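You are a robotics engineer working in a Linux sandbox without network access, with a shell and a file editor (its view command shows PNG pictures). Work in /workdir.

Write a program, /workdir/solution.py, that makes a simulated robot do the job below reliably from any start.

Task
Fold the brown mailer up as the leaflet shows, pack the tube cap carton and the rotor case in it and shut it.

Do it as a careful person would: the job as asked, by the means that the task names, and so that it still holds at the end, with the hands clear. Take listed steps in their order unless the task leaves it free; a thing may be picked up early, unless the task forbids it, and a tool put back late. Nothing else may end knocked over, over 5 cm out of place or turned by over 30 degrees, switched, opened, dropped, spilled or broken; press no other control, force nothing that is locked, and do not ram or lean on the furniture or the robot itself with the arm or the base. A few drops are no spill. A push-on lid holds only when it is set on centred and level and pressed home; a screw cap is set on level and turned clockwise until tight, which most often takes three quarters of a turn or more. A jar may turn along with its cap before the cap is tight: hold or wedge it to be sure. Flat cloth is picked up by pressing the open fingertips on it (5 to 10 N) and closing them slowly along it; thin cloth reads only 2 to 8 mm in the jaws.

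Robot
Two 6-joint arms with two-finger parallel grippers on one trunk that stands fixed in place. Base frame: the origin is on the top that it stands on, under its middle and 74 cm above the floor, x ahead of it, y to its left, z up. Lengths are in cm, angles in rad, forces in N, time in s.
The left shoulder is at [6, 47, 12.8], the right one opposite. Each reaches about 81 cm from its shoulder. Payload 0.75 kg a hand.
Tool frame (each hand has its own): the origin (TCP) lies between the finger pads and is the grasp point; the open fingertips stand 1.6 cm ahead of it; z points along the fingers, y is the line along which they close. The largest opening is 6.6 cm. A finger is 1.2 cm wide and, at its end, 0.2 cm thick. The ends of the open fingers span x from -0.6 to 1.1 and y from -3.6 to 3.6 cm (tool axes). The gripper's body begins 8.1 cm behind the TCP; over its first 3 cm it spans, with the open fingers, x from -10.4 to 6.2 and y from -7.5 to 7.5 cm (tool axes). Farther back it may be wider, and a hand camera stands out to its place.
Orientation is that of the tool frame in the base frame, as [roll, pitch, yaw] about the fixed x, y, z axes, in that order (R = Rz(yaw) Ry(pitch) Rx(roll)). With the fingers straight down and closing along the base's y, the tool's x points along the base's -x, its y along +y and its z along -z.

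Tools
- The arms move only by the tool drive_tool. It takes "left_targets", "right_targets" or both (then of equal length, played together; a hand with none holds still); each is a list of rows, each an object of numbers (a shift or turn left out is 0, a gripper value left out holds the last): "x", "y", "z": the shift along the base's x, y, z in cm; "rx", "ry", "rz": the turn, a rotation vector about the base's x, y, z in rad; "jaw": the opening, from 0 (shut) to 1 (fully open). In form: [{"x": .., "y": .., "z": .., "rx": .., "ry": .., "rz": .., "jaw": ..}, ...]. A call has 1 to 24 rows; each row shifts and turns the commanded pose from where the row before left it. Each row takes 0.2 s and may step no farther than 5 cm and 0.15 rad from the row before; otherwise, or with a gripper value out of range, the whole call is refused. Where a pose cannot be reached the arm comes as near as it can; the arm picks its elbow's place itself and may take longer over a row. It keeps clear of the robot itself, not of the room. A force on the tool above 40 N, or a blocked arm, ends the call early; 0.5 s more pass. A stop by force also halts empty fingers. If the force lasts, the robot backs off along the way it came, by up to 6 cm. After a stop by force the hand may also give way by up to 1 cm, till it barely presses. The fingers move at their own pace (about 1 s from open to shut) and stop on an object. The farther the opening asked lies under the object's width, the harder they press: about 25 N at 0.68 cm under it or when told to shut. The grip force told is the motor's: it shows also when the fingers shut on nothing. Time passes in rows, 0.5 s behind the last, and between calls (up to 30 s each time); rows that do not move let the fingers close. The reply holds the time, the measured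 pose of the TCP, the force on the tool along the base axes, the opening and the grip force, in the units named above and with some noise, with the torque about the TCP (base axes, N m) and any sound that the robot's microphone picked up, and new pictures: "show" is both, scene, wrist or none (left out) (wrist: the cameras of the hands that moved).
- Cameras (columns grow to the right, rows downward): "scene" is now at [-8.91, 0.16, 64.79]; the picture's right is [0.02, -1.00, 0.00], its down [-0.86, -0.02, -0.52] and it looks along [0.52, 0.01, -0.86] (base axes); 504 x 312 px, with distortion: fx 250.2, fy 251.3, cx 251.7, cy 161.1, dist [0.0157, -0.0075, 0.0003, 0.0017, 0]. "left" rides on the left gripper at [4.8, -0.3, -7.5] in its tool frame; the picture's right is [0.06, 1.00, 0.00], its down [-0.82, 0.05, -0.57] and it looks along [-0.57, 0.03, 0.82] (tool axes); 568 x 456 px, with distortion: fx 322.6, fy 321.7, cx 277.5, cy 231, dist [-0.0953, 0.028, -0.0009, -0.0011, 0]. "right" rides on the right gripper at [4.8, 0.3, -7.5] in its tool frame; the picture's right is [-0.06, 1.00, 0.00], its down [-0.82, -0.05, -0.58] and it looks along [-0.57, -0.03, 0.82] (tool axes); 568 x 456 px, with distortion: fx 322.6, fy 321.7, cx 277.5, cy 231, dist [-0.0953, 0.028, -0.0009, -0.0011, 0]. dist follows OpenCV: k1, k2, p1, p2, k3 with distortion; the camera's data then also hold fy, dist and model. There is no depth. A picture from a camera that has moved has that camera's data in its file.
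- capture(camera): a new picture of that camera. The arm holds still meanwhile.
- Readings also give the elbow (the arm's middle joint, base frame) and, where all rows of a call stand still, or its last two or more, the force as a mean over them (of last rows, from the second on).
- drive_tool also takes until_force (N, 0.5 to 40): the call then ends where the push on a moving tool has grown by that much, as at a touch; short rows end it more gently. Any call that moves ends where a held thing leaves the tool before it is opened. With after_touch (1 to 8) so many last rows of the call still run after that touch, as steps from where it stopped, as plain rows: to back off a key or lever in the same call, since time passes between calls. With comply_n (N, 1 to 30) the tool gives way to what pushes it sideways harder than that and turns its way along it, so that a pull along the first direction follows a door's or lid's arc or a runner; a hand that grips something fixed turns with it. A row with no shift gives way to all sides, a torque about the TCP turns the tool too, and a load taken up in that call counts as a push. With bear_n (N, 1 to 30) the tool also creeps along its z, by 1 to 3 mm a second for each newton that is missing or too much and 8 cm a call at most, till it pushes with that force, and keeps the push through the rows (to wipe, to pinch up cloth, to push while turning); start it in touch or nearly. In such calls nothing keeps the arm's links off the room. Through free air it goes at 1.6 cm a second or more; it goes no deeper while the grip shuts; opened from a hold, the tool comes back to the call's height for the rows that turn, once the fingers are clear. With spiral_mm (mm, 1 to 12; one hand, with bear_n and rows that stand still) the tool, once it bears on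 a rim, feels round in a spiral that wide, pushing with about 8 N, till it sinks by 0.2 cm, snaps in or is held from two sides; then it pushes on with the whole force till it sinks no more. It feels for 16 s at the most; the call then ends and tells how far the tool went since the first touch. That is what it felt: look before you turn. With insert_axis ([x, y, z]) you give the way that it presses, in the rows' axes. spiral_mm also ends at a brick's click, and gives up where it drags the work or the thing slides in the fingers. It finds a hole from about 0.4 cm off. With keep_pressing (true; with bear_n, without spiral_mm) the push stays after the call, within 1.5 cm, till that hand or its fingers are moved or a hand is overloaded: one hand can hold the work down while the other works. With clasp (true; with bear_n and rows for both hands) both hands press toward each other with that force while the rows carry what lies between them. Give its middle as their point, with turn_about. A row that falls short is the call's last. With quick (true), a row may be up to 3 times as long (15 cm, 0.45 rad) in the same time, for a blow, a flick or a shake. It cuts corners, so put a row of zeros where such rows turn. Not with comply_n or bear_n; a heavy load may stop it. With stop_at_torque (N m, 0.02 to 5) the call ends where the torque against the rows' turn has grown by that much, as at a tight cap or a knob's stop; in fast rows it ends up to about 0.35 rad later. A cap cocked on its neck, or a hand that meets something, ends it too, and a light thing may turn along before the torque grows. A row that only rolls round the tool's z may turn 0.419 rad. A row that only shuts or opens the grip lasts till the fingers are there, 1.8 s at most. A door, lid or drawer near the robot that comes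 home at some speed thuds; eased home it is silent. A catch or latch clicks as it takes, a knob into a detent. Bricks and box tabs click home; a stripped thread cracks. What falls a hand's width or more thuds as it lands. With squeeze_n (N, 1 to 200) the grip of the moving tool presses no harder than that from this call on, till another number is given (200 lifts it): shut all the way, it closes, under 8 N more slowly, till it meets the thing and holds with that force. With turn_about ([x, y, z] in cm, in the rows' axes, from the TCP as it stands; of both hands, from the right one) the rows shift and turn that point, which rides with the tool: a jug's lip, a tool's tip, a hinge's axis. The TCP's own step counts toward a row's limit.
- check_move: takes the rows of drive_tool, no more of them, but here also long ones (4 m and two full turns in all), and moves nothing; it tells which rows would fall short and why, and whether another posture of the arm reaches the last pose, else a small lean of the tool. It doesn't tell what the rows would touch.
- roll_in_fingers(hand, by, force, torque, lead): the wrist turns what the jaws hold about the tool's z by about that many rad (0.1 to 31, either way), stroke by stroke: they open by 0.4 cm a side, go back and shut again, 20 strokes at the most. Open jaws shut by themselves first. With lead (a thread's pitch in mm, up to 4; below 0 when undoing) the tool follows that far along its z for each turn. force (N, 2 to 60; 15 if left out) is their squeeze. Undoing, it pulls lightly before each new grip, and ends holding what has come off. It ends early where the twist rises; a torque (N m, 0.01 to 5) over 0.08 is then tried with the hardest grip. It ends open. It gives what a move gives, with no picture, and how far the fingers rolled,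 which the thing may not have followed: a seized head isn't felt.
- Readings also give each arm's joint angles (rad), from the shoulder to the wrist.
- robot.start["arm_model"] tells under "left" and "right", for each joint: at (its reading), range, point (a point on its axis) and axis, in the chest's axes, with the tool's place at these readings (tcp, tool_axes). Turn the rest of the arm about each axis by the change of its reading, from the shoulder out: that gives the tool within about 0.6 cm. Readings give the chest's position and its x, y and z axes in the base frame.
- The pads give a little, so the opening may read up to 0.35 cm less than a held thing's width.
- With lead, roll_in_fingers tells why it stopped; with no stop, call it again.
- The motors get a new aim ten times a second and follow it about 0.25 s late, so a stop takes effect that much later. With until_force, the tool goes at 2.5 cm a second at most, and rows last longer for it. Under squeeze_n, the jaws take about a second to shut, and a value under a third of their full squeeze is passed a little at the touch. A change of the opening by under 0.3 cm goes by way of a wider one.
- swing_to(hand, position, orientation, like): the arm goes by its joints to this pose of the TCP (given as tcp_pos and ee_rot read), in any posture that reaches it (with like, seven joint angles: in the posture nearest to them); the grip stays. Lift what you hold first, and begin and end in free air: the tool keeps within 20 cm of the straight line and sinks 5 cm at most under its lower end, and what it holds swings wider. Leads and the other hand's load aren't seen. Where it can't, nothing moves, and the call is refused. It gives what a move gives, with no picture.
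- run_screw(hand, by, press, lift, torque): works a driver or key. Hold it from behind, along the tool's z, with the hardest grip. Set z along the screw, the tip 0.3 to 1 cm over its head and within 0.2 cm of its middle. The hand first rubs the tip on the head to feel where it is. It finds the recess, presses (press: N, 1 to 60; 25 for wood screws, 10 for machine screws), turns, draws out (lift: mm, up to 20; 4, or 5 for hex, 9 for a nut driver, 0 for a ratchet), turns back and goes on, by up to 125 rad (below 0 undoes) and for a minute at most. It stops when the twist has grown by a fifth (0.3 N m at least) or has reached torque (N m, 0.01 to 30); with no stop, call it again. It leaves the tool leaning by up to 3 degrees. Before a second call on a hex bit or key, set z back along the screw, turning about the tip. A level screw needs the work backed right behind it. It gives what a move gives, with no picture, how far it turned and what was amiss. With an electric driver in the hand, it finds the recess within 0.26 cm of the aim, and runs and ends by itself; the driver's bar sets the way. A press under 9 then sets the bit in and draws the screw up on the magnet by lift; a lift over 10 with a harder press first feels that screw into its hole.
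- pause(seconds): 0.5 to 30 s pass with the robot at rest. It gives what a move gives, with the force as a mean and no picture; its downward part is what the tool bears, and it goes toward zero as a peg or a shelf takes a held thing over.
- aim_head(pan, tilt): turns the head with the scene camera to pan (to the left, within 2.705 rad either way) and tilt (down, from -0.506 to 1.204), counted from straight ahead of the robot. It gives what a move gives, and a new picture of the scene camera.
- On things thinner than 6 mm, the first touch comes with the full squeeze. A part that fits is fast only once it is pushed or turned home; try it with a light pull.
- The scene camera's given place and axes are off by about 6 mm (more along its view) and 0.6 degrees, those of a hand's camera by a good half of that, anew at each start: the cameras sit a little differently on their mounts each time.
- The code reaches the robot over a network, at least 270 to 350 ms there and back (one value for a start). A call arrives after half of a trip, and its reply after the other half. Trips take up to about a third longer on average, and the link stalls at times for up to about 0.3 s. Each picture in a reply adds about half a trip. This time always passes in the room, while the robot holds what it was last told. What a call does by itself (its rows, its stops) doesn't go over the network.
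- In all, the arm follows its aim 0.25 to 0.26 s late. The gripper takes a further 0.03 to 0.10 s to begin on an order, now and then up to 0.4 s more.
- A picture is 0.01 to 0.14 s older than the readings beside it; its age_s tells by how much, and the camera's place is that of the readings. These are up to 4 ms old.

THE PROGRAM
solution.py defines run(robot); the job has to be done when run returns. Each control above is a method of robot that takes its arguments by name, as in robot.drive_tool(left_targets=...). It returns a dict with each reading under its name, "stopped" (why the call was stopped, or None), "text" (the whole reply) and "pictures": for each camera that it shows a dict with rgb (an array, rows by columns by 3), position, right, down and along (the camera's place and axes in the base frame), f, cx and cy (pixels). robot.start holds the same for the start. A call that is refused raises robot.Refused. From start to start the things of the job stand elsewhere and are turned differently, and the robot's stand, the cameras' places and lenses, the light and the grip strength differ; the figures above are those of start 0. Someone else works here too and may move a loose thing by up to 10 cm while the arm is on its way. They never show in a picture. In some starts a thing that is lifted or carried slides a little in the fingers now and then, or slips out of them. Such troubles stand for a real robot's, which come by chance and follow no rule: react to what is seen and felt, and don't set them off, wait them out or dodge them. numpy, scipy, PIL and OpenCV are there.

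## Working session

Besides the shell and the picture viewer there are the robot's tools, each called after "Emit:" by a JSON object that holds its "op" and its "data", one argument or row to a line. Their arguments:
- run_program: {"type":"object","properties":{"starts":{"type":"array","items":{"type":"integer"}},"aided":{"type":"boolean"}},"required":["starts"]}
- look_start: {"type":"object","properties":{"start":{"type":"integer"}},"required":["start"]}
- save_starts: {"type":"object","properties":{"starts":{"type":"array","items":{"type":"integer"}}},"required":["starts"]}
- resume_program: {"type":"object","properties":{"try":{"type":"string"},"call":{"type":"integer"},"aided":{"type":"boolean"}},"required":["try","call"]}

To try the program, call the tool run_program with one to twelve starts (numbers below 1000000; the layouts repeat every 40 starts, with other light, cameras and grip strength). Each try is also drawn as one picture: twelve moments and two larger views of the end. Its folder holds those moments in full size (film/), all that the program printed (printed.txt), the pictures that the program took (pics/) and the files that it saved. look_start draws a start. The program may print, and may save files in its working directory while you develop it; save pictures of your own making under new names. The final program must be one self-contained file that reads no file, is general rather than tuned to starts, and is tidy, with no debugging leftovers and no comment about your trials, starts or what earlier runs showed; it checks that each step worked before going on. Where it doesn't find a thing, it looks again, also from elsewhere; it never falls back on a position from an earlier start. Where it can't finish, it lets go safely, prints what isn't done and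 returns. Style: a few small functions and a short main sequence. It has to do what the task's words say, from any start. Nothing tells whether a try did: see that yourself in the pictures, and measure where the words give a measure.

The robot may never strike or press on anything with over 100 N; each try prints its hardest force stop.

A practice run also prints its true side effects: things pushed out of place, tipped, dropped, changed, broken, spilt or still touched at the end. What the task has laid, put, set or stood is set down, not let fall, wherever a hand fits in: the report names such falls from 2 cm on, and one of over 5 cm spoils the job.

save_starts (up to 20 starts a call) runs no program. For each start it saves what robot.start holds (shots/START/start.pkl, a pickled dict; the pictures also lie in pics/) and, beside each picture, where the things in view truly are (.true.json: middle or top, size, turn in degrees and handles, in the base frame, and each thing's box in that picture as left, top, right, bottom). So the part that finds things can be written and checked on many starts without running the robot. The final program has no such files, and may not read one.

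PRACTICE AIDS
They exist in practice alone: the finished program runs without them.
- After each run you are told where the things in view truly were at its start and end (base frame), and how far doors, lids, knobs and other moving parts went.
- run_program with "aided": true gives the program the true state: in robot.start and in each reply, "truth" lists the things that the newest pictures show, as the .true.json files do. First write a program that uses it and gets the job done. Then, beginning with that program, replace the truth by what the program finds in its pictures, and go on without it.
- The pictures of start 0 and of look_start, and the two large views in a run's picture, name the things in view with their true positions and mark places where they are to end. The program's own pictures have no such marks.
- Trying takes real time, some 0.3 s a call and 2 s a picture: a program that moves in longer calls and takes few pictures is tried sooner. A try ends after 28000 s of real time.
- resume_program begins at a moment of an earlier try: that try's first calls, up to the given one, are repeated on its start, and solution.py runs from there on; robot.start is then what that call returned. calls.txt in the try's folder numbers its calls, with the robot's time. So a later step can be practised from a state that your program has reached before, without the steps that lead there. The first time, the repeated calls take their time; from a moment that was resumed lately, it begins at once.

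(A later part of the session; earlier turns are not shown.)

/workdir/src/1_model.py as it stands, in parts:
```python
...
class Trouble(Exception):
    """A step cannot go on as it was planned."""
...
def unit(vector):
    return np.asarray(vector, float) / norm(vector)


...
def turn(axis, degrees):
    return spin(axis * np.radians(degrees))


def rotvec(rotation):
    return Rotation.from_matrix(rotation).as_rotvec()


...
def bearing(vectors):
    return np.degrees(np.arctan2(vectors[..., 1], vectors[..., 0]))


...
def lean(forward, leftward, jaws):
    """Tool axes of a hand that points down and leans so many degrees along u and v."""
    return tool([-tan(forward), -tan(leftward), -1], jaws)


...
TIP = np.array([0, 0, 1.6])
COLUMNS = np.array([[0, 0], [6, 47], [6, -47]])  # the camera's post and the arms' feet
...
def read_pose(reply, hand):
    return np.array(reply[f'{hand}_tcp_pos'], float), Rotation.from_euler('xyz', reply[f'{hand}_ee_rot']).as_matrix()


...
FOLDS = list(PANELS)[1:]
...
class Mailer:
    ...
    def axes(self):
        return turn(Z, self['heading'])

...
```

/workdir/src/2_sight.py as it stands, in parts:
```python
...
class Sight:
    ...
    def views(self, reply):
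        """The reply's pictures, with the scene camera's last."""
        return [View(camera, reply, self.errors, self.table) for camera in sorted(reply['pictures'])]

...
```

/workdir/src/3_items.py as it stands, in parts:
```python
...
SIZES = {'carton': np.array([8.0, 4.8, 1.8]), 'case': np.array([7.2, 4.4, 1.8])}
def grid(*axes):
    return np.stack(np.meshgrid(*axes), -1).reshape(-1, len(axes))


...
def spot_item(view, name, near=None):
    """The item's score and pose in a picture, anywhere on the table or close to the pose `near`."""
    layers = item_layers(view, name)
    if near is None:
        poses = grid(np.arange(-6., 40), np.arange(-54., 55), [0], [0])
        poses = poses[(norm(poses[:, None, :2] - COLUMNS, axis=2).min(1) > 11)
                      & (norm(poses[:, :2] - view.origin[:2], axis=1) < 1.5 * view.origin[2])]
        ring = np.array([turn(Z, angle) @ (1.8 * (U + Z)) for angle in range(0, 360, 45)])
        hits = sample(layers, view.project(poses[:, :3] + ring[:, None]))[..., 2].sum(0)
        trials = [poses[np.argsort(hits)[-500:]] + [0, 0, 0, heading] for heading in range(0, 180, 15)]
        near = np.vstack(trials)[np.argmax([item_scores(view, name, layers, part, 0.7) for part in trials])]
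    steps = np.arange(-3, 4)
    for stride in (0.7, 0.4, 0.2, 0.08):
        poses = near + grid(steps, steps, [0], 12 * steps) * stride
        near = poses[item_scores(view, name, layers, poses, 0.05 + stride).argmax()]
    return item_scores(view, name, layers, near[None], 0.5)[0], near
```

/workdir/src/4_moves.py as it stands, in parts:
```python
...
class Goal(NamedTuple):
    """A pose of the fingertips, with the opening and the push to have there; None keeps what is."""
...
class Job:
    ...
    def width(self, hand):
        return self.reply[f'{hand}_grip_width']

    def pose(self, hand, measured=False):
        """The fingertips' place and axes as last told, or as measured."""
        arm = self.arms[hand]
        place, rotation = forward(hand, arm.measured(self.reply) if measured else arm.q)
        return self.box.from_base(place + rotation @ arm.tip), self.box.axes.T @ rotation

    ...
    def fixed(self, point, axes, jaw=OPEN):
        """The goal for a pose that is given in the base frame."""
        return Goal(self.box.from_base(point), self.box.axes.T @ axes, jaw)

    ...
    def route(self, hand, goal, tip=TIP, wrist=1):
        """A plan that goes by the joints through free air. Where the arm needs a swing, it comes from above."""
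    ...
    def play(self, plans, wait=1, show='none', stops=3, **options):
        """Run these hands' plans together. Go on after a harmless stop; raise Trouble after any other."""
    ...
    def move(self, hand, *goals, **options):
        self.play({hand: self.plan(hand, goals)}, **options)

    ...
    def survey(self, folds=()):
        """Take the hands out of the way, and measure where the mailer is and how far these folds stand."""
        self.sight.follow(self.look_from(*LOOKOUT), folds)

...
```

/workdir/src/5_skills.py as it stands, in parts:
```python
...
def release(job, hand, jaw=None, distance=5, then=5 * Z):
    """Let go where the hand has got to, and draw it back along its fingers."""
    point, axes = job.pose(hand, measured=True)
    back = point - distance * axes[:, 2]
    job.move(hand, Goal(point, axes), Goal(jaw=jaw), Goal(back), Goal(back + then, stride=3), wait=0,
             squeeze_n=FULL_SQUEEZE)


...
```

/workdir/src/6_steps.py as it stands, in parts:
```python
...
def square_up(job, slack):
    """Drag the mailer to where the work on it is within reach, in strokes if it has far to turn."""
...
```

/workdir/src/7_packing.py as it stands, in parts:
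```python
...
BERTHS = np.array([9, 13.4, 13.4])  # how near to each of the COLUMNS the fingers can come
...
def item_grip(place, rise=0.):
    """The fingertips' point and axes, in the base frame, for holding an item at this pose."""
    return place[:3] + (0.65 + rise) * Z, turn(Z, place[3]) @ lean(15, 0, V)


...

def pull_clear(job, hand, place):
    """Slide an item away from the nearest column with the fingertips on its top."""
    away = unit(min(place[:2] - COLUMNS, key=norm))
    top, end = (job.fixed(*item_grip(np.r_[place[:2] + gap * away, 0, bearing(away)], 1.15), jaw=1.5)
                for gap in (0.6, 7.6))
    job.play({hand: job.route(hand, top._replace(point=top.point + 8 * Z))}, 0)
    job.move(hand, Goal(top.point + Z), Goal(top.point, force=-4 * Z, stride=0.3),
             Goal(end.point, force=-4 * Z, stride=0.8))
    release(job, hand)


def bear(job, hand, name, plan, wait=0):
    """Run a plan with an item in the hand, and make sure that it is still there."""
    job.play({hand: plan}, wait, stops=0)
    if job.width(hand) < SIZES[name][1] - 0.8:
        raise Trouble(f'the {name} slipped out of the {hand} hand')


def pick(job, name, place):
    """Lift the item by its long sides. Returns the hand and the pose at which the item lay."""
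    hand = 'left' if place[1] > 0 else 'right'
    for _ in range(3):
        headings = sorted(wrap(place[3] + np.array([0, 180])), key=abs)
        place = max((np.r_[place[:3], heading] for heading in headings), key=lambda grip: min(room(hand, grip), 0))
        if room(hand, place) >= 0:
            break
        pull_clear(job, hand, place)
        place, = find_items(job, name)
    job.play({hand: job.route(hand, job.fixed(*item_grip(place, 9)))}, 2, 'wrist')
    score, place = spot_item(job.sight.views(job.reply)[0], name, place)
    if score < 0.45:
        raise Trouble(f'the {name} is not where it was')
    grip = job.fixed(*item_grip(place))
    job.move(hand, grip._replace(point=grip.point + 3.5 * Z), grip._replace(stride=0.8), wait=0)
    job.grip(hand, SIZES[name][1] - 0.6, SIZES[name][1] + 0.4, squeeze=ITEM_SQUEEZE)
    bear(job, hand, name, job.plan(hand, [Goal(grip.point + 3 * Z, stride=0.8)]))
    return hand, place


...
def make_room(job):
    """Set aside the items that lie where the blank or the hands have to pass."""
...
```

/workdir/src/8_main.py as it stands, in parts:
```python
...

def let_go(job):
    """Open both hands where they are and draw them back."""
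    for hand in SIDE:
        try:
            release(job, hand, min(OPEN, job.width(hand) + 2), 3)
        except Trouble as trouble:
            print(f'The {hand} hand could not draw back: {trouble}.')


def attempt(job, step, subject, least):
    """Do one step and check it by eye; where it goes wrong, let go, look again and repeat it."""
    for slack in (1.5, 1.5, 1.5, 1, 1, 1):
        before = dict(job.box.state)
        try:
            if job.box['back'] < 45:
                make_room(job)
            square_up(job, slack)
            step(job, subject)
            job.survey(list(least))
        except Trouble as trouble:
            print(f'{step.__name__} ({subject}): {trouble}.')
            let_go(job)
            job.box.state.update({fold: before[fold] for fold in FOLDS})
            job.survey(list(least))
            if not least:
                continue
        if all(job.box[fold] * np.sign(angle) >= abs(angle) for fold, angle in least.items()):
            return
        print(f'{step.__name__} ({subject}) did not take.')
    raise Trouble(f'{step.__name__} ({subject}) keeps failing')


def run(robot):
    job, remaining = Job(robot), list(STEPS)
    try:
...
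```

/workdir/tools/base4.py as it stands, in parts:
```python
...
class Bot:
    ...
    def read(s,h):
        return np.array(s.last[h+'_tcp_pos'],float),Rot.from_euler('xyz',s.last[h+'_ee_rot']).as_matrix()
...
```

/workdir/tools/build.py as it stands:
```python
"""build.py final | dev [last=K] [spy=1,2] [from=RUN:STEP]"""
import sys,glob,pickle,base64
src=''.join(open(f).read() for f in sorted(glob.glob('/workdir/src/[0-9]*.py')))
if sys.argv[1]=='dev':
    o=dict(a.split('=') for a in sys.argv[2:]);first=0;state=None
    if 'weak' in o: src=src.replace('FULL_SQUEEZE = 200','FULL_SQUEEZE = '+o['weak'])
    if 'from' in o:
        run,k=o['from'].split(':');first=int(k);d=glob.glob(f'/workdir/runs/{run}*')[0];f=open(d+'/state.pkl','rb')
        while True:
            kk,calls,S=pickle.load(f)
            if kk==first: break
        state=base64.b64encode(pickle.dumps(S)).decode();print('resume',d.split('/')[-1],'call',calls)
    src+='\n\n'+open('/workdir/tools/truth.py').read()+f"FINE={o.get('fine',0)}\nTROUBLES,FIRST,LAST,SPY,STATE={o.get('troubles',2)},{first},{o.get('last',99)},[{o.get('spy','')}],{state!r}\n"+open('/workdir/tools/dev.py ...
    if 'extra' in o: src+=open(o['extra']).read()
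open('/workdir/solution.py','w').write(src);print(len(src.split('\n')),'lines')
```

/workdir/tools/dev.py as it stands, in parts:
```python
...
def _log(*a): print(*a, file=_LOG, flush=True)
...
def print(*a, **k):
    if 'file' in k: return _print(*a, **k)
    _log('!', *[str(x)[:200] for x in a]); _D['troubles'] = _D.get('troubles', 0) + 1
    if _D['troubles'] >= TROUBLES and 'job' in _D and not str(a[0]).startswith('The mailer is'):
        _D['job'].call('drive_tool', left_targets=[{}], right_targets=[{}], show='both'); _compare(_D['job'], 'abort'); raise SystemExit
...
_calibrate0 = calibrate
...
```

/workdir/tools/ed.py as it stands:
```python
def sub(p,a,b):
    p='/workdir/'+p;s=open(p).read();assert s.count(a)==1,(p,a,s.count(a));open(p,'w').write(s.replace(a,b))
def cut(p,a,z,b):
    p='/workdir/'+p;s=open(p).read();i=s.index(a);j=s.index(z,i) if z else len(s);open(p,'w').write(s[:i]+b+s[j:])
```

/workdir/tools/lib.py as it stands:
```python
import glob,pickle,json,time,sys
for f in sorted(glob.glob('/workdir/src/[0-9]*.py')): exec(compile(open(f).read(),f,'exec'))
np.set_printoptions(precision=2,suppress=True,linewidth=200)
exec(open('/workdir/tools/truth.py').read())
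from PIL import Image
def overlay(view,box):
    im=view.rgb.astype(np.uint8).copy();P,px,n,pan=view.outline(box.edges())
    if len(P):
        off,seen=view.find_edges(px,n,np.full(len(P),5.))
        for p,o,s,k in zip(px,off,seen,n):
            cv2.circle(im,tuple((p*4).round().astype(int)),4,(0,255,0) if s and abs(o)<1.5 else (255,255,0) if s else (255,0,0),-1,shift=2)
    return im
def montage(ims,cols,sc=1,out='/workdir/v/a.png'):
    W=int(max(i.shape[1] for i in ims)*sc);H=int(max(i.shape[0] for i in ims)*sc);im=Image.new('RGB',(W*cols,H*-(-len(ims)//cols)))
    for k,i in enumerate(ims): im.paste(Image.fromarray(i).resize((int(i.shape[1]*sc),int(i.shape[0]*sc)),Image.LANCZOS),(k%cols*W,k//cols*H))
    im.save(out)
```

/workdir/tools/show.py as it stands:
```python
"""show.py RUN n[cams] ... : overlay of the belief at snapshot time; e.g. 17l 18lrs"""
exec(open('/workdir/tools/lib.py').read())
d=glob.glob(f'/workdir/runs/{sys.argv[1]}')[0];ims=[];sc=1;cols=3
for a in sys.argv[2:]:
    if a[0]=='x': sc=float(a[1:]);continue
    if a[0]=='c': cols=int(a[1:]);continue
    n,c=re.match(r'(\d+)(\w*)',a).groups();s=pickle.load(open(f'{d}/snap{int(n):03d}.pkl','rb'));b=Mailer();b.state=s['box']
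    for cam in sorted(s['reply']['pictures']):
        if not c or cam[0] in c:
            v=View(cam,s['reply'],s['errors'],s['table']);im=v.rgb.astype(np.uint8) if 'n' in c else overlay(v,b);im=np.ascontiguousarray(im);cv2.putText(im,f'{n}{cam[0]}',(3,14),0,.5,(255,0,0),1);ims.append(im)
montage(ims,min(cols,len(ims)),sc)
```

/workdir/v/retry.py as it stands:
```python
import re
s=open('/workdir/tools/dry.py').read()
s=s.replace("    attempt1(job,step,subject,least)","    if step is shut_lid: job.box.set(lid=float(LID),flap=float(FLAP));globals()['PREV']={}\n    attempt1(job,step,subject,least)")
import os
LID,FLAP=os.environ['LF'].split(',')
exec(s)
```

Emit:
{"op": "run_program", "data": {
  "starts": [74],
  "aided": true
}}

```text
start 74: the program ran to its end; ended at 9 s after 25 calls; force stops 0; side effects: none; picture: runs/080_start74/film.png
truly, at the start (base frame, cm): brown mailer middle [18.2, 4.6, 0.2], turned 109.0 degrees; tube cap carton middle [26.4, 34.4, 0.9], turned -163.0 degrees; brown mailer inside top [17.9, 4.5, 0.3], turned 109.0 degrees; rotor case middle [12.7, -32.2, 0.9], turned -144.0 degrees; brown mailer left front ear middle [29.1, -2.5, 0.2], turned to -0.0 degrees (shut 90.0, open 0.0); brown mailer left wall top middle [23.0, -9.2, 0.2], turned to -0.0 degrees (shut 90.0, open 0.0); brown mailer left inner wall middle [24.0, -12.2, 0.2], turned to -0.0 degrees (shut 90.0, open 0.0); brown mailer left outer wall middle [21.9, -6.1, 0.2], turned to -0.0 degrees (shut 90.0, open 0.0); brown mailer right front ear middle [22.5, 16.9, 0.2], turned to -0.0 degrees (shut 90.0, open 0.0); brown mailer front wall middle [25.9, 7.2, 0.2], turned to 0.0 degrees (shut 90.0, open 0.0); brown mailer left back ear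 middle [14.0, -7.6, 0.2], turned to 0.0 degrees (shut 90.0, open 0.0); brown mailer right outer wall middle [14.6, 15.3, 0.2], turned to -0.0 degrees (shut 90.0, open 0.0); brown mailer right wall top middle [13.5, 18.4, 0.2], turned to -0.0 degrees (shut 90.0, open 0.0); brown mailer right inner wall middle [12.5, 21.5, 0.2], turned to -0.0 degrees (shut 90.0, open 0.0); brown mailer back wall middle [10.6, 2.0, 0.2], turned to -0.0 degrees (shut 90.0, open 0.0); brown mailer left lid wing middle [6.1, -9.4, 0.2], turned to 0.0 degrees (shut 90.0, open 0.0)
truly, at the end (base frame, cm): brown mailer middle [18.2, 4.6, 0.2], turned 109.0 degrees; tube cap carton middle [26.4, 34.4, 0.9], turned -163.0 degrees; brown mailer inside top [17.9, 4.5, 0.3], turned 109.0 degrees; rotor case middle [12.7, -32.2, 0.9], turned -144.0 degrees; brown mailer left front ear middle [29.1, -2.5, 0.2], turned to -0.0 degrees (shut 90.0, open 0.0); brown mailer left wall top middle [23.0, -9.2, 0.2], turned to -0.0 degrees (shut 90.0, open 0.0); brown mailer left inner wall middle [24.0, -12.2, 0.2], turned to -0.0 degrees (shut 90.0, open 0.0); brown mailer left outer wall middle [21.9, -6.1, 0.2], turned to -0.0 degrees (shut 90.0, open 0.0); brown mailer right front ear middle [22.5, 16.9, 0.2], turned to -0.0 degrees (shut 90.0, open 0.0); brown mailer front wall middle [25.9, 7.2, 0.2], turned to 0.0 degrees (shut 90.0, open 0.0); brown mailer left back ear middle [14.0, -7.6, 0.2], turned to 0.0 degrees (shut 90.0, open 0.0); brown mailer right outer wall middle [14.6, 15.3, 0.2], turned to -0.0 degrees (shut 90.0, open 0.0); brown mailer right wall top middle [13.5, 18.4, 0.2], turned to -0.0 degrees (shut 90.0, open 0.0); brown mailer right inner wall middle [12.5, 21.5, 0.2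], turned to -0.0 degrees (shut 90.0, open 0.0); brown mailer back wall middle [10.6, 2.0, 0.2], turned to -0.0 degrees (shut 90.0, open 0.0); brown mailer left lid wing middle [6.1, -9.4, 0.2], turned to 0.0 degrees (shut 90.0, open 0.0)
truly, parts that move: brown mailer left front ear turns from 90 (shut) to 0 (open) degrees: -0 at the start, -0 to -0 on the way, -0 at the end; brown mailer left wall top turns from 90 (shut) to 0 (open) degrees: -0 at the start, -0 to -0 on the way, -0 at the end; brown mailer left inner wall turns from 90 (shut) to 0 (open) degrees: -0 at the start, -0 to -0 on the way, -0 at the end; brown mailer left outer wall turns from 90 (shut) to 0 (open) degrees: -0 at the start, -0 to -0 on the way, -0 at the end; brown mailer right front ear turns from 90 (shut) to 0 (open) degrees: -0 at the start, -0 to -0 on the way, -0 at the end; brown mailer front wall turns from 90 (shut) to 0 (open) degrees: 0 at the start, 0 to 0 on the way, 0 at the end; brown mailer left back ear turns from 90 (shut) to 0 (open) degrees: 0 at the start, 0 to 0 on the way, 0 at the end; brown mailer right outer wall turns from 90 (shut) to 0 (open) degrees: -0 at the start, -0 to -0 on the way, -0 at the end
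right hand would fall short: row 9, 10, 11, 12, 13, 14, 15, 16, 17, 18, 19, 20, 21, 22, 23 (row 9: the arm would meet the robot's body; short by 0.6 cm and 0.0 rad; no clear posture reaches the last pose from here)
[  6 -47] 20 15:11.5(ik 4.5) 30:11.5(ik 4.5) 45:11.5(ik 4.5) 55:11.5(ik 4.5) 65:11.0(ik 4.5)
[  6 -47] 75 15:11.0(ik 4.5) 30:11.0(ik 4.5) 45:11.0(ik 4.5) 55:11.0(ik 4.5) 65:10.5(ik 4.5)
[  6 -47] 120 15:11.0(ik 4.5) 30:11.0(ik 4.5) 45:11.0(ik 4.5) 55:11.0(ik 4.5) 65:11.0(ik 4.5)
[0 0] -60 15:4.5(ik 4.5) 30:4.5(ik 4.5) 45:4.5(ik 4.5) 55:4.5(ik 4.5) 65:ok(ik 4.5)
[0 0] -100 15:22(ik 4.5) 30:22(ik 4.5) 45:22(ik 4.5) 55:22(ik 4.5) 65:22(ik 4.5)
```

```bash
cd /workdir; cat src/1_model.py > solution.py; cat >> solution.py <<'EOF'

def run(robot):
    hand='right';p0,R0=read_pose(robot.start,hand);col=COLUMNS[2]
    for b in (40,75,110):
        out=[]
        for name,ax,jaw,z in (('shut',lean(15,0,V),0,1.8),('shut z3',lean(15,0,V),0,3),('shut z5',lean(15,0,V),0,5),('shut z7',lean(15,0,V),0,7),('radial+',lean(15,0,U),6.6,1.8),('radial-',lean(15,0,-U),6.6,1.8),('radial0',lean(0,0,-U),6.6,1.8),('rad40',lean(40,0,-U),6.6,1.8),('radshut',lean(15,0,-U),0,1.8),('open',lean(15,0,V),6.6,0.65)):
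            away=turn(Z,b)@U;axes=turn(Z,b)@ax
            tip=TIP-np.sign(ax[0,1])*(abs(ax[0,1])>.5)*jaw/2*V
            ds=np.arange(14,5.4,-0.4);rows=[];p,R=p0,R0
            for d in [22,*ds]:
                t=np.r_[col,z]+d*away-axes@tip
                rows.append(dict(zip(('x','y','z','rx','ry','rz','jaw'),np.r_[t-p,rotvec(axes@R.T),jaw/6.6].tolist())));p,R=t,axes
            r=robot.check_move(right_targets=rows)
            m=re.search(r'row (\d+)',r['text'])
            out.append(f"{name}:{round([22,*ds][int(m[1])-1],1) if m else 'ok'}")
        print(b,*out,sep='  ')
EOF
python3 tools/show.py 079_start74 76sn 77rn x1.2 c2
```

```text
(no output)
```

Emit:
{"op": "run_program", "data": {
  "starts": [74]
}}

```text
start 74: the program ran to its end; ended at 11 s after 30 calls; force stops 0; side effects: none; picture: runs/081_start74/film.png
truly, at the start (base frame, cm): brown mailer middle [18.2, 4.6, 0.2], turned 109.0 degrees; tube cap carton middle [26.4, 34.4, 0.9], turned -163.0 degrees; brown mailer inside top [17.9, 4.5, 0.3], turned 109.0 degrees; rotor case middle [12.7, -32.2, 0.9], turned -144.0 degrees; brown mailer left front ear middle [29.1, -2.5, 0.2], turned to -0.0 degrees (shut 90.0, open 0.0); brown mailer left wall top middle [23.0, -9.2, 0.2], turned to -0.0 degrees (shut 90.0, open 0.0); brown mailer left inner wall middle [24.0, -12.2, 0.2], turned to -0.0 degrees (shut 90.0, open 0.0); brown mailer left outer wall middle [21.9, -6.1, 0.2], turned to -0.0 degrees (shut 90.0, open 0.0); brown mailer right front ear middle [22.5, 16.9, 0.2], turned to -0.0 degrees (shut 90.0, open 0.0); brown mailer front wall middle [25.9, 7.2, 0.2], turned to 0.0 degrees (shut 90.0, open 0.0); brown mailer left back ear middle [14.0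, -7.6, 0.2], turned to 0.0 degrees (shut 90.0, open 0.0); brown mailer right outer wall middle [14.6, 15.3, 0.2], turned to -0.0 degrees (shut 90.0, open 0.0); brown mailer right wall top middle [13.5, 18.4, 0.2], turned to -0.0 degrees (shut 90.0, open 0.0); brown mailer right inner wall middle [12.5, 21.5, 0.2], turned to -0.0 degrees (shut 90.0, open 0.0); brown mailer back wall middle [10.6, 2.0, 0.2], turned to -0.0 degrees (shut 90.0, open 0.0); brown mailer left lid wing middle [6.1, -9.4, 0.2], turned to 0.0 degrees (shut 90.0, open 0.0)
truly, at the end (base frame, cm): brown mailer middle [18.2, 4.6, 0.2], turned 109.0 degrees; tube cap carton middle [26.4, 34.4, 0.9], turned -163.0 degrees; brown mailer inside top [17.9, 4.5, 0.3], turned 109.0 degrees; rotor case middle [12.7, -32.2, 0.9], turned -144.0 degrees; brown mailer left front ear middle [29.1, -2.5, 0.2], turned to -0.0 degrees (shut 90.0, open 0.0); brown mailer left wall top middle [23.0, -9.2, 0.2], turned to -0.0 degrees (shut 90.0, open 0.0); brown mailer left inner wall middle [24.0, -12.2, 0.2], turned to -0.0 degrees (shut 90.0, open 0.0); brown mailer left outer wall middle [21.9, -6.1, 0.2], turned to -0.0 degrees (shut 90.0, open 0.0); brown mailer right front ear middle [22.5, 16.9, 0.2], turned to -0.0 degrees (shut 90.0, open 0.0); brown mailer front wall middle [25.9, 7.2, 0.2], turned to 0.0 degrees (shut 90.0, open 0.0); brown mailer left back ear middle [14.0, -7.6, 0.2], turned to 0.0 degrees (shut 90.0, open 0.0); brown mailer right outer wall middle [14.6, 15.3, 0.2], turned to -0.0 degrees (shut 90.0, open 0.0); brown mailer right wall top middle [13.5, 18.4, 0.2], turned to -0.0 degrees (shut 90.0, open 0.0); brown mailer right inner wall middle [12.5, 21.5, 0.2], turned to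 -0.0 degrees (shut 90.0, open 0.0); brown mailer back wall middle [10.6, 2.0, 0.2], turned to -0.0 degrees (shut 90.0, open 0.0); brown mailer left lid wing middle [6.1, -9.4, 0.2], turned to 0.0 degrees (shut 90.0, open 0.0)
truly, parts that move: brown mailer left front ear turns from 90 (shut) to 0 (open) degrees: -0 at the start, -0 to -0 on the way, -0 at the end; brown mailer left wall top turns from 90 (shut) to 0 (open) degrees: -0 at the start, -0 to -0 on the way, -0 at the end; brown mailer left inner wall turns from 90 (shut) to 0 (open) degrees: -0 at the start, -0 to -0 on the way, -0 at the end; brown mailer left outer wall turns from 90 (shut) to 0 (open) degrees: -0 at the start, -0 to -0 on the way, -0 at the end; brown mailer right front ear turns from 90 (shut) to 0 (open) degrees: -0 at the start, -0 to -0 on the way, -0 at the end; brown mailer front wall turns from 90 (shut) to 0 (open) degrees: 0 at the start, 0 to 0 on the way, 0 at the end; brown mailer left back ear turns from 90 (shut) to 0 (open) degrees: 0 at the start, 0 to 0 on the way, 0 at the end; brown mailer right outer wall turns from 90 (shut) to 0 (open) degrees: -0 at the start, -0 to -0 on the way, -0 at the end
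40  shut:11.6  shut z3:11.6  shut z5:11.6  shut z7:11.6  radial+:12.4  radial-:12.0  radial0:13.6  rad40:11.2  radshut:14.0  open:11.2
75  shut:11.2  shut z3:11.2  shut z5:11.2  shut z7:11.2  radial+:11.2  radial-:11.2  radial0:12.4  rad40:10.0  radshut:14.0  open:11.2
110  shut:11.2  shut z3:11.2  shut z5:11.2  shut z7:11.2  radial+:12.0  radial-:22  radial0:22  rad40:22  radshut:22  open:11.2
```

View /workdir/v/a.png

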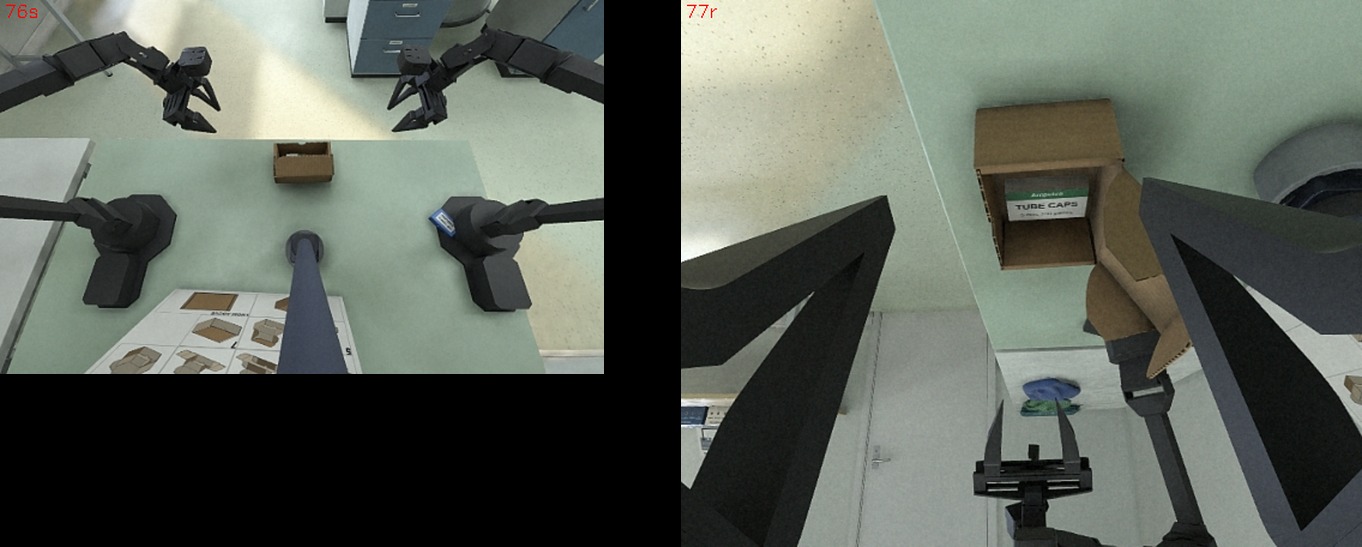

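```bash
cd /workdir; cat > /tmp/e.py <<'EOF'
exec(open('/workdir/tools/ed.py').read())
cut('src/7_packing.py','def pull_clear(','def bear(','''def look_closely(job, hand, name, place, over):
    """The item's exact pose, as the hand sees it from above the pose `over`."""
    job.play({hand: job.route(hand, job.fixed(*item_grip(over, 9)))}, 2, 'wrist')
    score, place = spot_item(job.sight.views(job.reply)[0], name, place)
    if score < 0.45:
        raise Trouble(f'the {name} is not where it was')
    return place


def pull_clear(job, hand, name, place):
    """Slide an item away from the nearest column, with the fingertips on the far corner of its top."""
    column, berth = min(zip(COLUMNS, BERTHS), key=lambda pair: norm(place[:2] - pair[0]))

    def on_top(pulled):
        corners = grid([-1, 1], [-1, 1]) * (SIZES[name][:2] / 2 - 1.2) @ turn(Z, place[3])[:2, :2].T
        corner = max(place[:2] + corners - column, key=norm)
        return np.r_[column + unit(corner) * (max(norm(corner), berth - 1.5) + pulled), 0, bearing(corner)]

    place = look_closely(job, hand, name, place, on_top(0))
    start, end = (job.fixed(*item_grip(on_top(pulled), 1.15), jaw=0.8) for pulled in (0, 7))
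    job.move(hand, start._replace(point=start.point + 7 * Z), Goal(start.point + Z),
             Goal(start.point, force=-4 * Z, stride=0.3), Goal(end.point, force=-4 * Z, stride=0.8))
    release(job, hand)


''')
sub('src/7_packing.py','''        pull_clear(job, hand, place)
''','''        pull_clear(job, hand, name, place)
''')
sub('src/7_packing.py','''    job.play({hand: job.route(hand, job.fixed(*item_grip(place, 9)))}, 2, 'wrist')
    score, place = spot_item(job.sight.views(job.reply)[0], name, place)
    if score < 0.45:
        raise Trouble(f'the {name} is not where it was')
    grip =''','''    place = look_closely(job, hand, name, place, place)
    grip =''')
sub('src/3_items.py',".min(1) > 11)",".min(1) > 8)")
EOF
python3 /tmp/e.py; sed -n 1,22p src/3_items.py; cat tools/dev.py; python3 tools/itemtest.py v/A.py case 1 | tail; python3 tools/itemtest.py v/A.py carton 1 | tail
```

```text
# ---------------------------------------------------------------- the items

SIZES = {'carton': np.array([8.0, 4.8, 1.8]), 'case': np.array([7.2, 4.4, 1.8])}


def grid(*axes):
    return np.stack(np.meshgrid(*axes), -1).reshape(-1, len(axes))


def item_layers(view, name):
    """A picture's tint, where it could show the item, and where it shows the case's blue or the carton's green."""
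    redder, warmer = np.moveaxis(view.tint, -1, 0)
    blue = np.clip((redder - warmer) / 0.1 - 1.5, 0, 1)
    if name == 'case':
        return np.float32(np.dstack([blue / 10, blue, blue]))
    face = (1 - blue) * (1 - view.card) * (view.light > 0.2)
    return np.float32(np.dstack([redder, face, face * np.clip(-redder / 0.08 - 1.2, 0, 1)]))


def item_scores(view, name, layers, poses, gap):


# ================= development harness (not part of the final program)
import pickle, sys, base64, time
np.set_printoptions(precision=2, suppress=True, linewidth=200)
_LOG = open('log.txt', 'w'); _D = {'n': 0, 'calls': 0, 'last': {}, 'step': 0}
def _log(*a): print(*a, file=_LOG, flush=True)
_print = print
def print(*a, **k):
    if 'file' in k: return _print(*a, **k)
    _log('!', *[str(x)[:200] for x in a]); _D['troubles'] = _D.get('troubles', 0) + 1
    if _D['troubles'] >= TROUBLES and 'job' in _D and not str(a[0]).startswith('The mailer is'):
        _D['job'].call('drive_tool', left_targets=[{}], right_targets=[{}], show='both'); _compare(_D['job'], 'abort'); raise SystemExit
def _caller():
    f = sys._getframe(2); out = []
    while f:
        n = f.f_code.co_name
        if n not in ('call', 'play', 'move', 'attempt', 'run', '<module>', '_play', '_call', '<genexpr>', '<dictcomp>', '_attempt', '_run') and f.f_globals is globals(): out.append(n)
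        f = f.f_back
    return '<'.join(out[:2])
def _snap(job, tag):
    _D['n'] += 1; r = job.reply
    pickle.dump(dict(reply={k: v for k, v in r.items()}, box=dict(job.box.state), errors=job.sight.errors, table=job.sight.table, tag=tag), open(f"snap{_D['n']:03d}.pkl", 'wb'))
def _compare(job, tag, views=None):
    T = truth_of(job.reply.get('truth', [])); b = job.box
    s = f"   #{_D['n']} {tag} at {b['x']:.1f},{b['y']:.1f},{b['heading']:.0f}"
    if views: s += f" agree {job.sight.agreement(views):.2f} clear {sum(v.cover(b.edges()) for v in views)[1]:.0f}"
    if 'x' in T: s += f" err {b['x']-T['x']:.2f},{b['y']-T['y']:.2f},{wrap(b['heading']-T['heading']):.1f}" + (f" tilt {T['tilt']}" if T['tilt'] else '')
    for f in FOLDS:
        t = T.get(f, b[f] if not T else None)
        if t is not None and (abs(t - _D['last'].get(f, 0)) > 3 or abs(t - b[f]) > 4):
            s += f" {short(f)}={t:.0f}" + (f"({b[f]-t:+.0f})" if abs(b[f]-t) > 1.5 else ''); _D['last'][f] = t
    _log(s)
_call0 = Job.call
def _call(job, control, **kw):
    if _D.get('spy') and control == 'drive_tool' and kw.get('show') == 'none' and not re.search('approach|look_from|release|hold|scoop|pinch', _caller()): kw['show'] = 'both' if FINE else 'wrist'; spy = True
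    else: spy = False
    _call0(job, control, **kw); _D['calls'] += 1; r = job.reply; _D['job'] = job
    extra = ' | '.join(l for l in r['text'].split('\n') if not re.match(r'(t:|left_|right_|chest|head pan|left joints|right joints|stops so far)', l))
    s = f"{_D['calls']} {r['t']:.0f}s {_caller()}"
    for h in SIDE:
        if h + '_targets' in kw: s += f" {h[0]}{job.pose(h)[0].round(1)} lag{job.lag(h).round(1)} F{norm(r[h+'_contact_force']):.0f} w{job.width(h):.2f}" + (f" rot{np.degrees(rotvec(job.pose(h, True)[1] @ job.pose(h)[1].T)).round(1)}" if 'crease' in s else '')
    _log(re.sub(r'\[ +', '[', re.sub(r' +', ' ', s)), extra[:170])
    if r.get('pictures'): _snap(job, _caller())
    if spy:
        T = truth_of(r.get('truth', [])); _log('     spy', *[f'{short(f)}={T[f]:.0f}' for f in FOLDS if f in T and abs(T[f] - _D['last'].get(f, 0)) > 1.5], *([f"tilt {T['tilt']}"] if T.get('tilt') else []), *([f"err {job.box['x']-T['x']:.1f},{job.box['y']-T['y']:.1f},{wrap(job.box['heading']-T['heading']):.0f}"] if FINE and 'x' in T else []))
        _D['last'].update({f: T[f] for f in FOLDS if f in T and abs(T[f] - _D['last'].get(f, 0)) > 1.5})
Job.call = _call
for _name in ('follow', 'glance'):
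    def _wrap(f, name=_name):
        def g(sight, views, folds):
            a = sight.agreement(views)
            try: f(sight, views, folds)
            finally: _compare(_D['job'], f'{name} {a:.2f}', views)
        return g
    setattr(Sight, _name, _wrap(getattr(Sight, _name)))
_spot0 = spot_item
def spot_item(view, name, near=None):
    sc, p = _spot0(view, name, near); T = truth_of(_D['job'].reply.get('truth', []))
    _log(f"   item {name} {view.camera} {sc:.2f} {p.round(1)}", f"err {p[0]-T[name][0]:.2f},{p[1]-T[name][1]:.2f},{(p[3]-T[name][3]+90)%180-90:.0f} z{T[name][2]} tilt {T[name][4]}" if name in T else '')
    return sc, p
def _state(job): return dict(box=job.box.state, errors=job.sight.errors, table=job.sight.table, packed=job.packed, arms={h: vars(a) for h, a in job.arms.items()}, D={k: v for k, v in _D.items() if k != 'job'})
_attempt0 = attempt
def attempt(job, step, subject, least):
    k = next(i for i, s in enumerate(STEPS) if s[:2] == (step, subject))
    if k < FIRST: return
    if k == 0: _log('   offsets', *(np.degrees(a.offsets) for a in job.arms.values()))
    pickle.dump((k, _D['calls'], _state(job)), open('state.pkl', 'ab'))
    if k >= LAST: raise SystemExit
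    _log(f"== {k} {step.__name__} {subject} from call {_D['calls']} t={job.reply['t']:.0f} clock {time.strftime('%H:%M:%S')}")
    _D['spy'] = k in SPY; globals()['ROWS_PER_CALL'] = (FINE or 8) if k in SPY else 24
    _attempt0(job, step, subject, least)
_calibrate0 = calibrate
def calibrate(job):
    _D['job'] = job
    if not STATE: return _calibrate0(job)
    S = pickle.loads(base64.b64decode(STATE)); job.box.state.update(S['box']); job.packed = S['packed']; _D.update(S['D'], troubles=0)
    job.sight.errors, job.sight.table, job.sight.covariance = S['errors'], S['table'], np.zeros((len(S['errors']) + len(S['box']),) * 2)
    for h, a in job.arms.items(): vars(a).update(S['arms'][h])
_run0 = run
def run(robot):
    try: _run0(robot)
    except SystemExit: pass
    _log('== end', time.strftime('%H:%M:%S'))
inbox 13 good 13 [1. 1. 1. 1.] bad [0. 0. 0. 0.] err [[0.33, 0.59, 0.7], [0.56, 1.04, 1.04]]
poses 314 right&>.65 307 wrong>.45 0 wrong>.65 0 28s
   near 061_start25/snap014.pkl right [1.   0.53 1.52 0.9 ]
   near 061_start8/snap014.pkl right [1.   0.21 0.32 0.9 ]
   near 061_start8/snap015.pkl right [1.   0.24 0.16 0.9 ]
   near 062_start25/snap014.pkl right [1.   0.57 0.56 0.9 ]
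   far 066_start3/snap028.pkl left [0.59 3.24 5.   0.9 ]
   far 063_start3/snap018.pkl left [0.57 3.2  5.   0.9 ]
   far 066_start3/snap020.pkl left [0.57 3.24 5.   0.9 ]
   far 066_start3/snap032.pkl left [0.57 3.4  5.   0.9 ]
inbox 27 good 27 [0.75 0.77 0.8  1.  ] bad [0. 0. 0. 0.] err [[0.31, 0.59, 0.79], [0.4, 1.25, 1.52]]
poses 314 right&>.65 293 wrong>.45 0 wrong>.65 0 27s
   inbox 069_start9/snap121.pkl right [0.75 0.22 0.08 1.2 ]
   inbox 078_start73/snap083.pkl right [0.76 0.52 0.56 1.2 ]
   inbox 068_start19/snap128.pkl right [0.77 0.2  0.32 1.2 ]
   inbox 068_start37/snap166.pkl right [0.79 0.37 0.16 1.2 ]
   scene 068_start37/snap164.pkl scene [0.63 5.36 8.12 1.2 ]
   scene 069_start15/snap134.pkl scene [ 0.55  4.96 10.    1.2 ]
   far 071_start57/snap010.pkl left [0.53 5.27 3.08 0.9 ]
   scene 066_start37/snap073.pkl scene [0.52 5.56 5.72 1.2 ]
```

```bash
cd /workdir; cat tools/front.py; python3 tools/front.py 079; python3 tools/front.py 078; grep -h '^!' runs/078*/log.txt runs/079*/log.txt | cut -c1-90 | sort | uniq -c | sort -rn
```

```text
import glob,re,sys
for d in sorted(glob.glob('runs/0[6-9]*')+glob.glob('runs/1*')):
    if d[5:8] < sys.argv[1]: continue
    try: L=open(d+'/log.txt').read().split('\n')
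    except: continue
    out=[];cur=None;x=None
    for i,l in enumerate(L):
        g=re.search(r'glance \S+ at ([\d.]+)',l)
        if g: x=g[1]
        if 'approach<crease' in l and re.search(r'r\[5\.\d -3\.',l): cur={'n':0};out.append(cur);continue
        if cur is None: continue
        if l.startswith('==') or 'survey' in l: cur=None;continue
        m=re.search(r'(grip<crease|crease<crease_front_wall)\S* r\[(.*?)\] lag\[(.*?)\] F(\d+) w([\d.]+)(.*)',l)
        if not m: continue
        cur['n']+=1
        if cur['n']==1: cur['t']=m[3].split()[2];cur['x']=x
        if m[1][0]=='g': cur['w']=m[5];cur['res']='STOP' if 'stopped' in l else '?';cur['g']=i;cur['F']=m[4]
        elif cur.get('g')==i-1 and float(m[2].split()[2])<.6: cur['res']='ok' if float(m[5])>4 else 'SLIP'
    print(d[5:],' | '.join(f"x{c.get('x')} touch{c.get('t')} w{c.get('w')} {c.get('res')}" for c in out))
079_start40 x21.8 touch0.4 w5.72 ok
079_start41 
079_start42 
079_start44 x22.4 touch0.4 w5.73 SLIP | x22.1 touch0.4 w5.66 SLIP | x23.5 touch0.4 w5.79 SLIP | x22.3 touch0.4 w5.70 SLIP | x22.1 touch0.5 w5.82 ok
079_start55 x21.8 touch0.2 w5.63 SLIP | x23.4 touch0.1 w5.68 ok
079_start72 x21.9 touch-0.1 w5.64 ok
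079_start74 x21.9 touch0.3 w5.71 ok
079_start75 x21.3 touch-0.2 w5.76 ok
079_start76 x22.1 touch-0.3 w5.69 ok
079_start77 x22.3 touch0.1 w5.69 ok
079_start78 x21.3 touch-0. w5.73 ok
079_start79 
078_start60 x22.0 touch0.5 w5.80 SLIP | x22.9 touch0.5 w5.73 ok
078_start61 x22.6 touch0.3 w5.70 ok
078_start62 x22.1 touch0.4 w5.83 ok
078_start64 
078_start65 x22.3 touch0.2 w5.73 ok
078_start66 x22.0 touch-0. w5.61 ok
078_start67 x21.7 touch0. w5.70 ok
078_start68 x22.3 touch0.4 w5.71 SLIP | x23.5 touch0.4 w5.71 ok
078_start69 x22.4 touch0.2 w5.71 ok
078_start70 x22.0 touch0.4 w5.79 ok
078_start71 x22.0 touch0.3 w5.70 SLIP | x23.4 touch0.2 w5.77 ok | x23.4 touch0.3 w4.48 ? | x22.0 touch0.3 w2.70 ? | x21.6 touch0.3 w2.44 ? | x21.4 touch0.3 w3.03 ?
078_start73 x22.1 touch0.2 w5.78 ok
079_start40 x21.8 touch0.4 w5.72 ok
079_start41 
079_start42 
079_start44 x22.4 touch0.4 w5.73 SLIP | x22.1 touch0.4 w5.66 SLIP | x23.5 touch0.4 w5.79 SLIP | x22.3 touch0.4 w5.70 SLIP | x22.1 touch0.5 w5.82 ok
079_start55 x21.8 touch0.2 w5.63 SLIP | x23.4 touch0.1 w5.68 ok
079_start72 x21.9 touch-0.1 w5.64 ok
079_start74 x21.9 touch0.3 w5.71 ok
079_start75 x21.3 touch-0.2 w5.76 ok
079_start76 x22.1 touch-0.3 w5.69 ok
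079_start77 x22.3 touch0.1 w5.69 ok
079_start78 x21.3 touch-0. w5.73 ok
079_start79 
     29 ! shut_lid (right) did not take.
     20 ! roll_side (left): stopped in row 5 (left hand): the force on the tool passed its limit a
      8 ! crease_front_wall (right) did not take.
      8 ! The mailer is folded, packed and shut.
      6 ! pack (carton): the carton is not where it was.
      6 ! crease_inner_wall (left) did not take.
      6 ! crease_front_wall (right): the carton is not where it was.
      4 ! crease_inner_wall (left): the right hand did not come down on the card.
      4 ! crease_inner_wall (left): the left hand did not come down on the card.
      4 ! crease_front_wall (right): the right hand missed its grip.
      4 ! Stopped: shut_lid (right) keeps failing. Not done: shut_lid (right)
      4 ! Stopped: roll_side (left) keeps failing. Not done: roll_side (left), raise_side (right),
      3 ! shut_lid (right): the left hand did not come down on the card.
      3 ! roll_side (left): stopped in row 2 (right hand): the force on the tool passed its limit 
      3 ! pack (case): row 1 (row 1: the arm would meet the robot's body; short by 1.4 cm and 0.01
      2 ! The left hand could not draw back: row 1 (row 1: the arm would meet the other arm; short
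      2 ! Stopped: crease_front_wall (right) keeps failing. Not done: crease_front_wall (right), f
      1 ! roll_side (left): stopped in row 1 (left hand): the arm was blocked (arm near the other 
      1 ! pack (case): the right hand missed its grip.
      1 ! pack (case): stopped in row 4 (right hand): the held thing left the tool; the commanded 
      1 ! pack (case): row 1 (row 1: the arm would meet the robot's body; short by 1.5 cm and 0.01
      1 ! pack (case): row 1 (row 1: the arm would meet the robot's body; short by 1.3 cm and 0.0 
      1 ! pack (carton): stopped in row 8 (left hand): the held thing left the tool; the commanded
      1 ! pack (carton): row 1 (row 1: the arm would meet the robot's body; short by 0.6 cm and 0.
      1 ! crease_wing (left): stopped in row 3 (right hand): the force on the tool passed its limi
      1 ! crease_wing (left) did not take.
      1 ! crease_inner_wall (left): stopped in row 3 (right hand): the force on the tool passed it
      1 ! crease_inner_wall (left): stopped in row 1 (left hand): the force on the tool passed its
      1 ! crease_front_wall (right): stopped in row 3 (right hand): the force on the tool passed i
      1 ! The left hand could not draw back: stopped in row 3 (left hand): the arm was blocked (ar
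      1 ! Stopped: the flat mailer was not found. Not done: crease_inner_wall (left), crease_inner
      1 ! Stopped: pack (case) keeps failing. Not done: pack (case), shut_lid (right)
      1 ! Stopped: pack (carton) keeps failing. Not done: pack (carton), pack (case), shut_lid (ri
```

```bash
cd /workdir; cat > /tmp/e.py <<'EOF'
exec(open('/workdir/tools/ed.py').read())
cut('src/8_main.py','def let_go(job):','def run(robot):','''def let_go(job):
    """Set down what the hands carry, open them and draw them back."""
    for hand, arm in job.arms.items():
        try:
            while arm.jaw == 0 and job.width(hand) > 3 and job.pose(hand)[0][2] > 1 and job.lag(hand)[2] < 0.6:
                job.move(hand, Goal(job.pose(hand)[0] - 0.6 * Z))
            release(job, hand, min(OPEN, job.width(hand) + 2), 3)
        except Trouble as trouble:
            print(f'The {hand} hand could not draw back: {trouble}.')


def attempt(job, step, subject, least):
    """Do one step and check it by eye; where it goes wrong, let go, look again and repeat it."""
    for slack in np.repeat([1.5, 1], 5):
        before, complaint = dict(job.box.state), None
        try:
            if job.box['back'] < 45:
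                make_room(job)
            square_up(job, slack)
            step(job, subject)
            job.survey(list(least))
        except Trouble as trouble:
            complaint = trouble
            let_go(job)
            job.box.state.update({fold: before[fold] for fold in FOLDS})
            job.survey(list(least))
        bent = all(job.box[fold] * np.sign(angle) >= abs(angle) for fold, angle in least.items())
        if bent and (least or not complaint):
            return
        print(f'{step.__name__} ({subject}): {complaint or "it did not take"}.')
    raise Trouble(f'{step.__name__} ({subject}) keeps failing')


''')
sub('tools/dev.py','''    if k < FIRST: return''','''    if k < FIRST and job.robot.start['t'] > 1: return''')
sub('tools/dev.py','''    if not STATE: return _calibrate0(job)''','''    if not STATE or job.robot.start['t'] < 1: return _calibrate0(job)''')
sub('tools/dev.py','''def _state(job):''','''_let_go0 = let_go
def let_go(job):
    _log('   LET GO:', str(sys.exc_info()[1])[:200]); _let_go0(job)
def _state(job):''')
EOF
python3 /tmp/e.py; python3 tools/dry.py 0,15,37 -q 2>&1 | tail; LF=54,47 python3 v/retry.py 37 | tail -5;  LF=80,90 python3 v/retry.py 37 | tail -12; python3 tools/build.py dev troubles=12 spy=17 from=079_start74:16
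```

```text
  File "/workdir/src/8_main.py", line 41, in attempt
    step(job, subject)
    ~~~~^^^^^^^^^^^^^^
  File "/workdir/src/7_packing.py", line 143, in pack
    hand, origin = pick(job, name, place)
                   ~~~~^^^^^^^^^^^^^^^^^^
  File "/workdir/src/7_packing.py", line 78, in pick
    pull_clear(job, hand, name, place)
    ~~~~~~~~~~^^^^^^^^^^^^^^^^^^^^^^^^
TypeError: pull_clear() takes 3 positional arguments but 4 were given
== pack carton 727s 267
== pack case 757s 280
== shut_lid right 786s 293
The mailer is folded, packed and shut.
861s 314 calls
683  pinch:117<pinch_front:149<hold_front:153 l {B:Lwin: 0.7}
685  carry:133<hold_front:154<fold_wing:228 l {B:Lwin: 0.7}
693  carry:133<fold_wing:231 l {B:Lwin: 0.7}
SWING sinks 0.0 off 16.346716590500485
710  fold_wing:236 r {B:Rwin: 1.0}
717  release:22<fold_wing:239 l {B:Lwin: 0.7}
719  release:22<fold_wing:240 l {B:Lwin: 0.7}
== pack carton 727s 267
== pack case 757s 280
== shut_lid right 786s 293
The mailer is folded, packed and shut.
818s 302 calls
resume 079_start74 call 295
1583 lines
```

```bash
cd /workdir; grep -n "pull_clear" -A8 tools/dry.py | head -30; cat v/retry.py; LF=80,90 python3 v/retry.py 37 | grep -A20 shut_lid | head
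```

```text
76:pull1=pull_clear
77:def pull_clear(job,hand,place):
78-    n=min(SIZES,key=lambda n:norm(np.array(T[n][:2])-place[:2]));a=unit(min(place[:2]-COLUMNS,key=norm));print('   pull',n,place[:2]);pull1(job,hand,place);T[n]=(*(place[:2]+5.5*a),0,T[n][3])
79-init1=Job.__init__
80-def init2(job,r):
81-    global JOB;JOB=job;init1(job,r)
82-Job.__init__=init2
83-attempt1=attempt
84-def attempt(job,step,subject,least):
85-    if '-q' not in sys.argv: print('==',step.__name__,subject,f'{stub.t:.0f}s',stub.calls)
import re
s=open('/workdir/tools/dry.py').read()
s=s.replace("    attempt1(job,step,subject,least)","    if step is shut_lid: job.box.set(lid=float(LID),flap=float(FLAP));globals()['PREV']={}\n    attempt1(job,step,subject,least)")
import os
LID,FLAP=os.environ['LF'].split(',')
exec(s)
== shut_lid right 786s 293
The mailer is folded, packed and shut.
818s 302 calls
```

```bash
cd /workdir; sed -i 's/^def pull_clear(job,hand,place):/def pull_clear(job,hand,name,place):/; s/pull1(job,hand,place)/pull1(job,hand,name,place)/' tools/dry.py; python3 tools/dry.py 0,15,37 -q 2>&1 | tail -20
```

```text
The mailer is folded, packed and shut.
layout 37
257  carry:133<fold_back_wall:86 l {table: 0.7}
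271  carry:133<fold_back_wall:89 l {B:Linn: 0.5}
SWING sinks 0.0 off 16.413051983206685
303  carry:133<fold_ears:102 l {B:lid: 0.5}
371  carry:133<fold_ears:102 r {B:lid: 0.5}
459  carry:133<raise_side:124 l {B:Linn: 0.8}
543  carry:133<raise_side:124 r {B:front: 0.3, B:back: 0.8, B:lid: 0.7, B:Rwin: 0.9, B:Rinn: 0.8}
SWING sinks 0.0 off 16.3467165911674
661  fold_wing:236 l {B:Lwin: 1.0}
681  pinch:116<pinch_front:149<hold_front:153 l {B:Lwin: 0.7}
683  pinch:117<pinch_front:149<hold_front:153 l {B:Lwin: 0.7}
685  carry:133<hold_front:154<fold_wing:228 l {B:Lwin: 0.7}
693  carry:133<fold_wing:231 l {B:Lwin: 0.7}
SWING sinks 0.0 off 16.346716590500485
710  fold_wing:236 r {B:Rwin: 1.0}
717  release:22<fold_wing:239 l {B:Lwin: 0.7}
719  release:22<fold_wing:240 l {B:Lwin: 0.7}
The mailer is folded, packed and shut.
```

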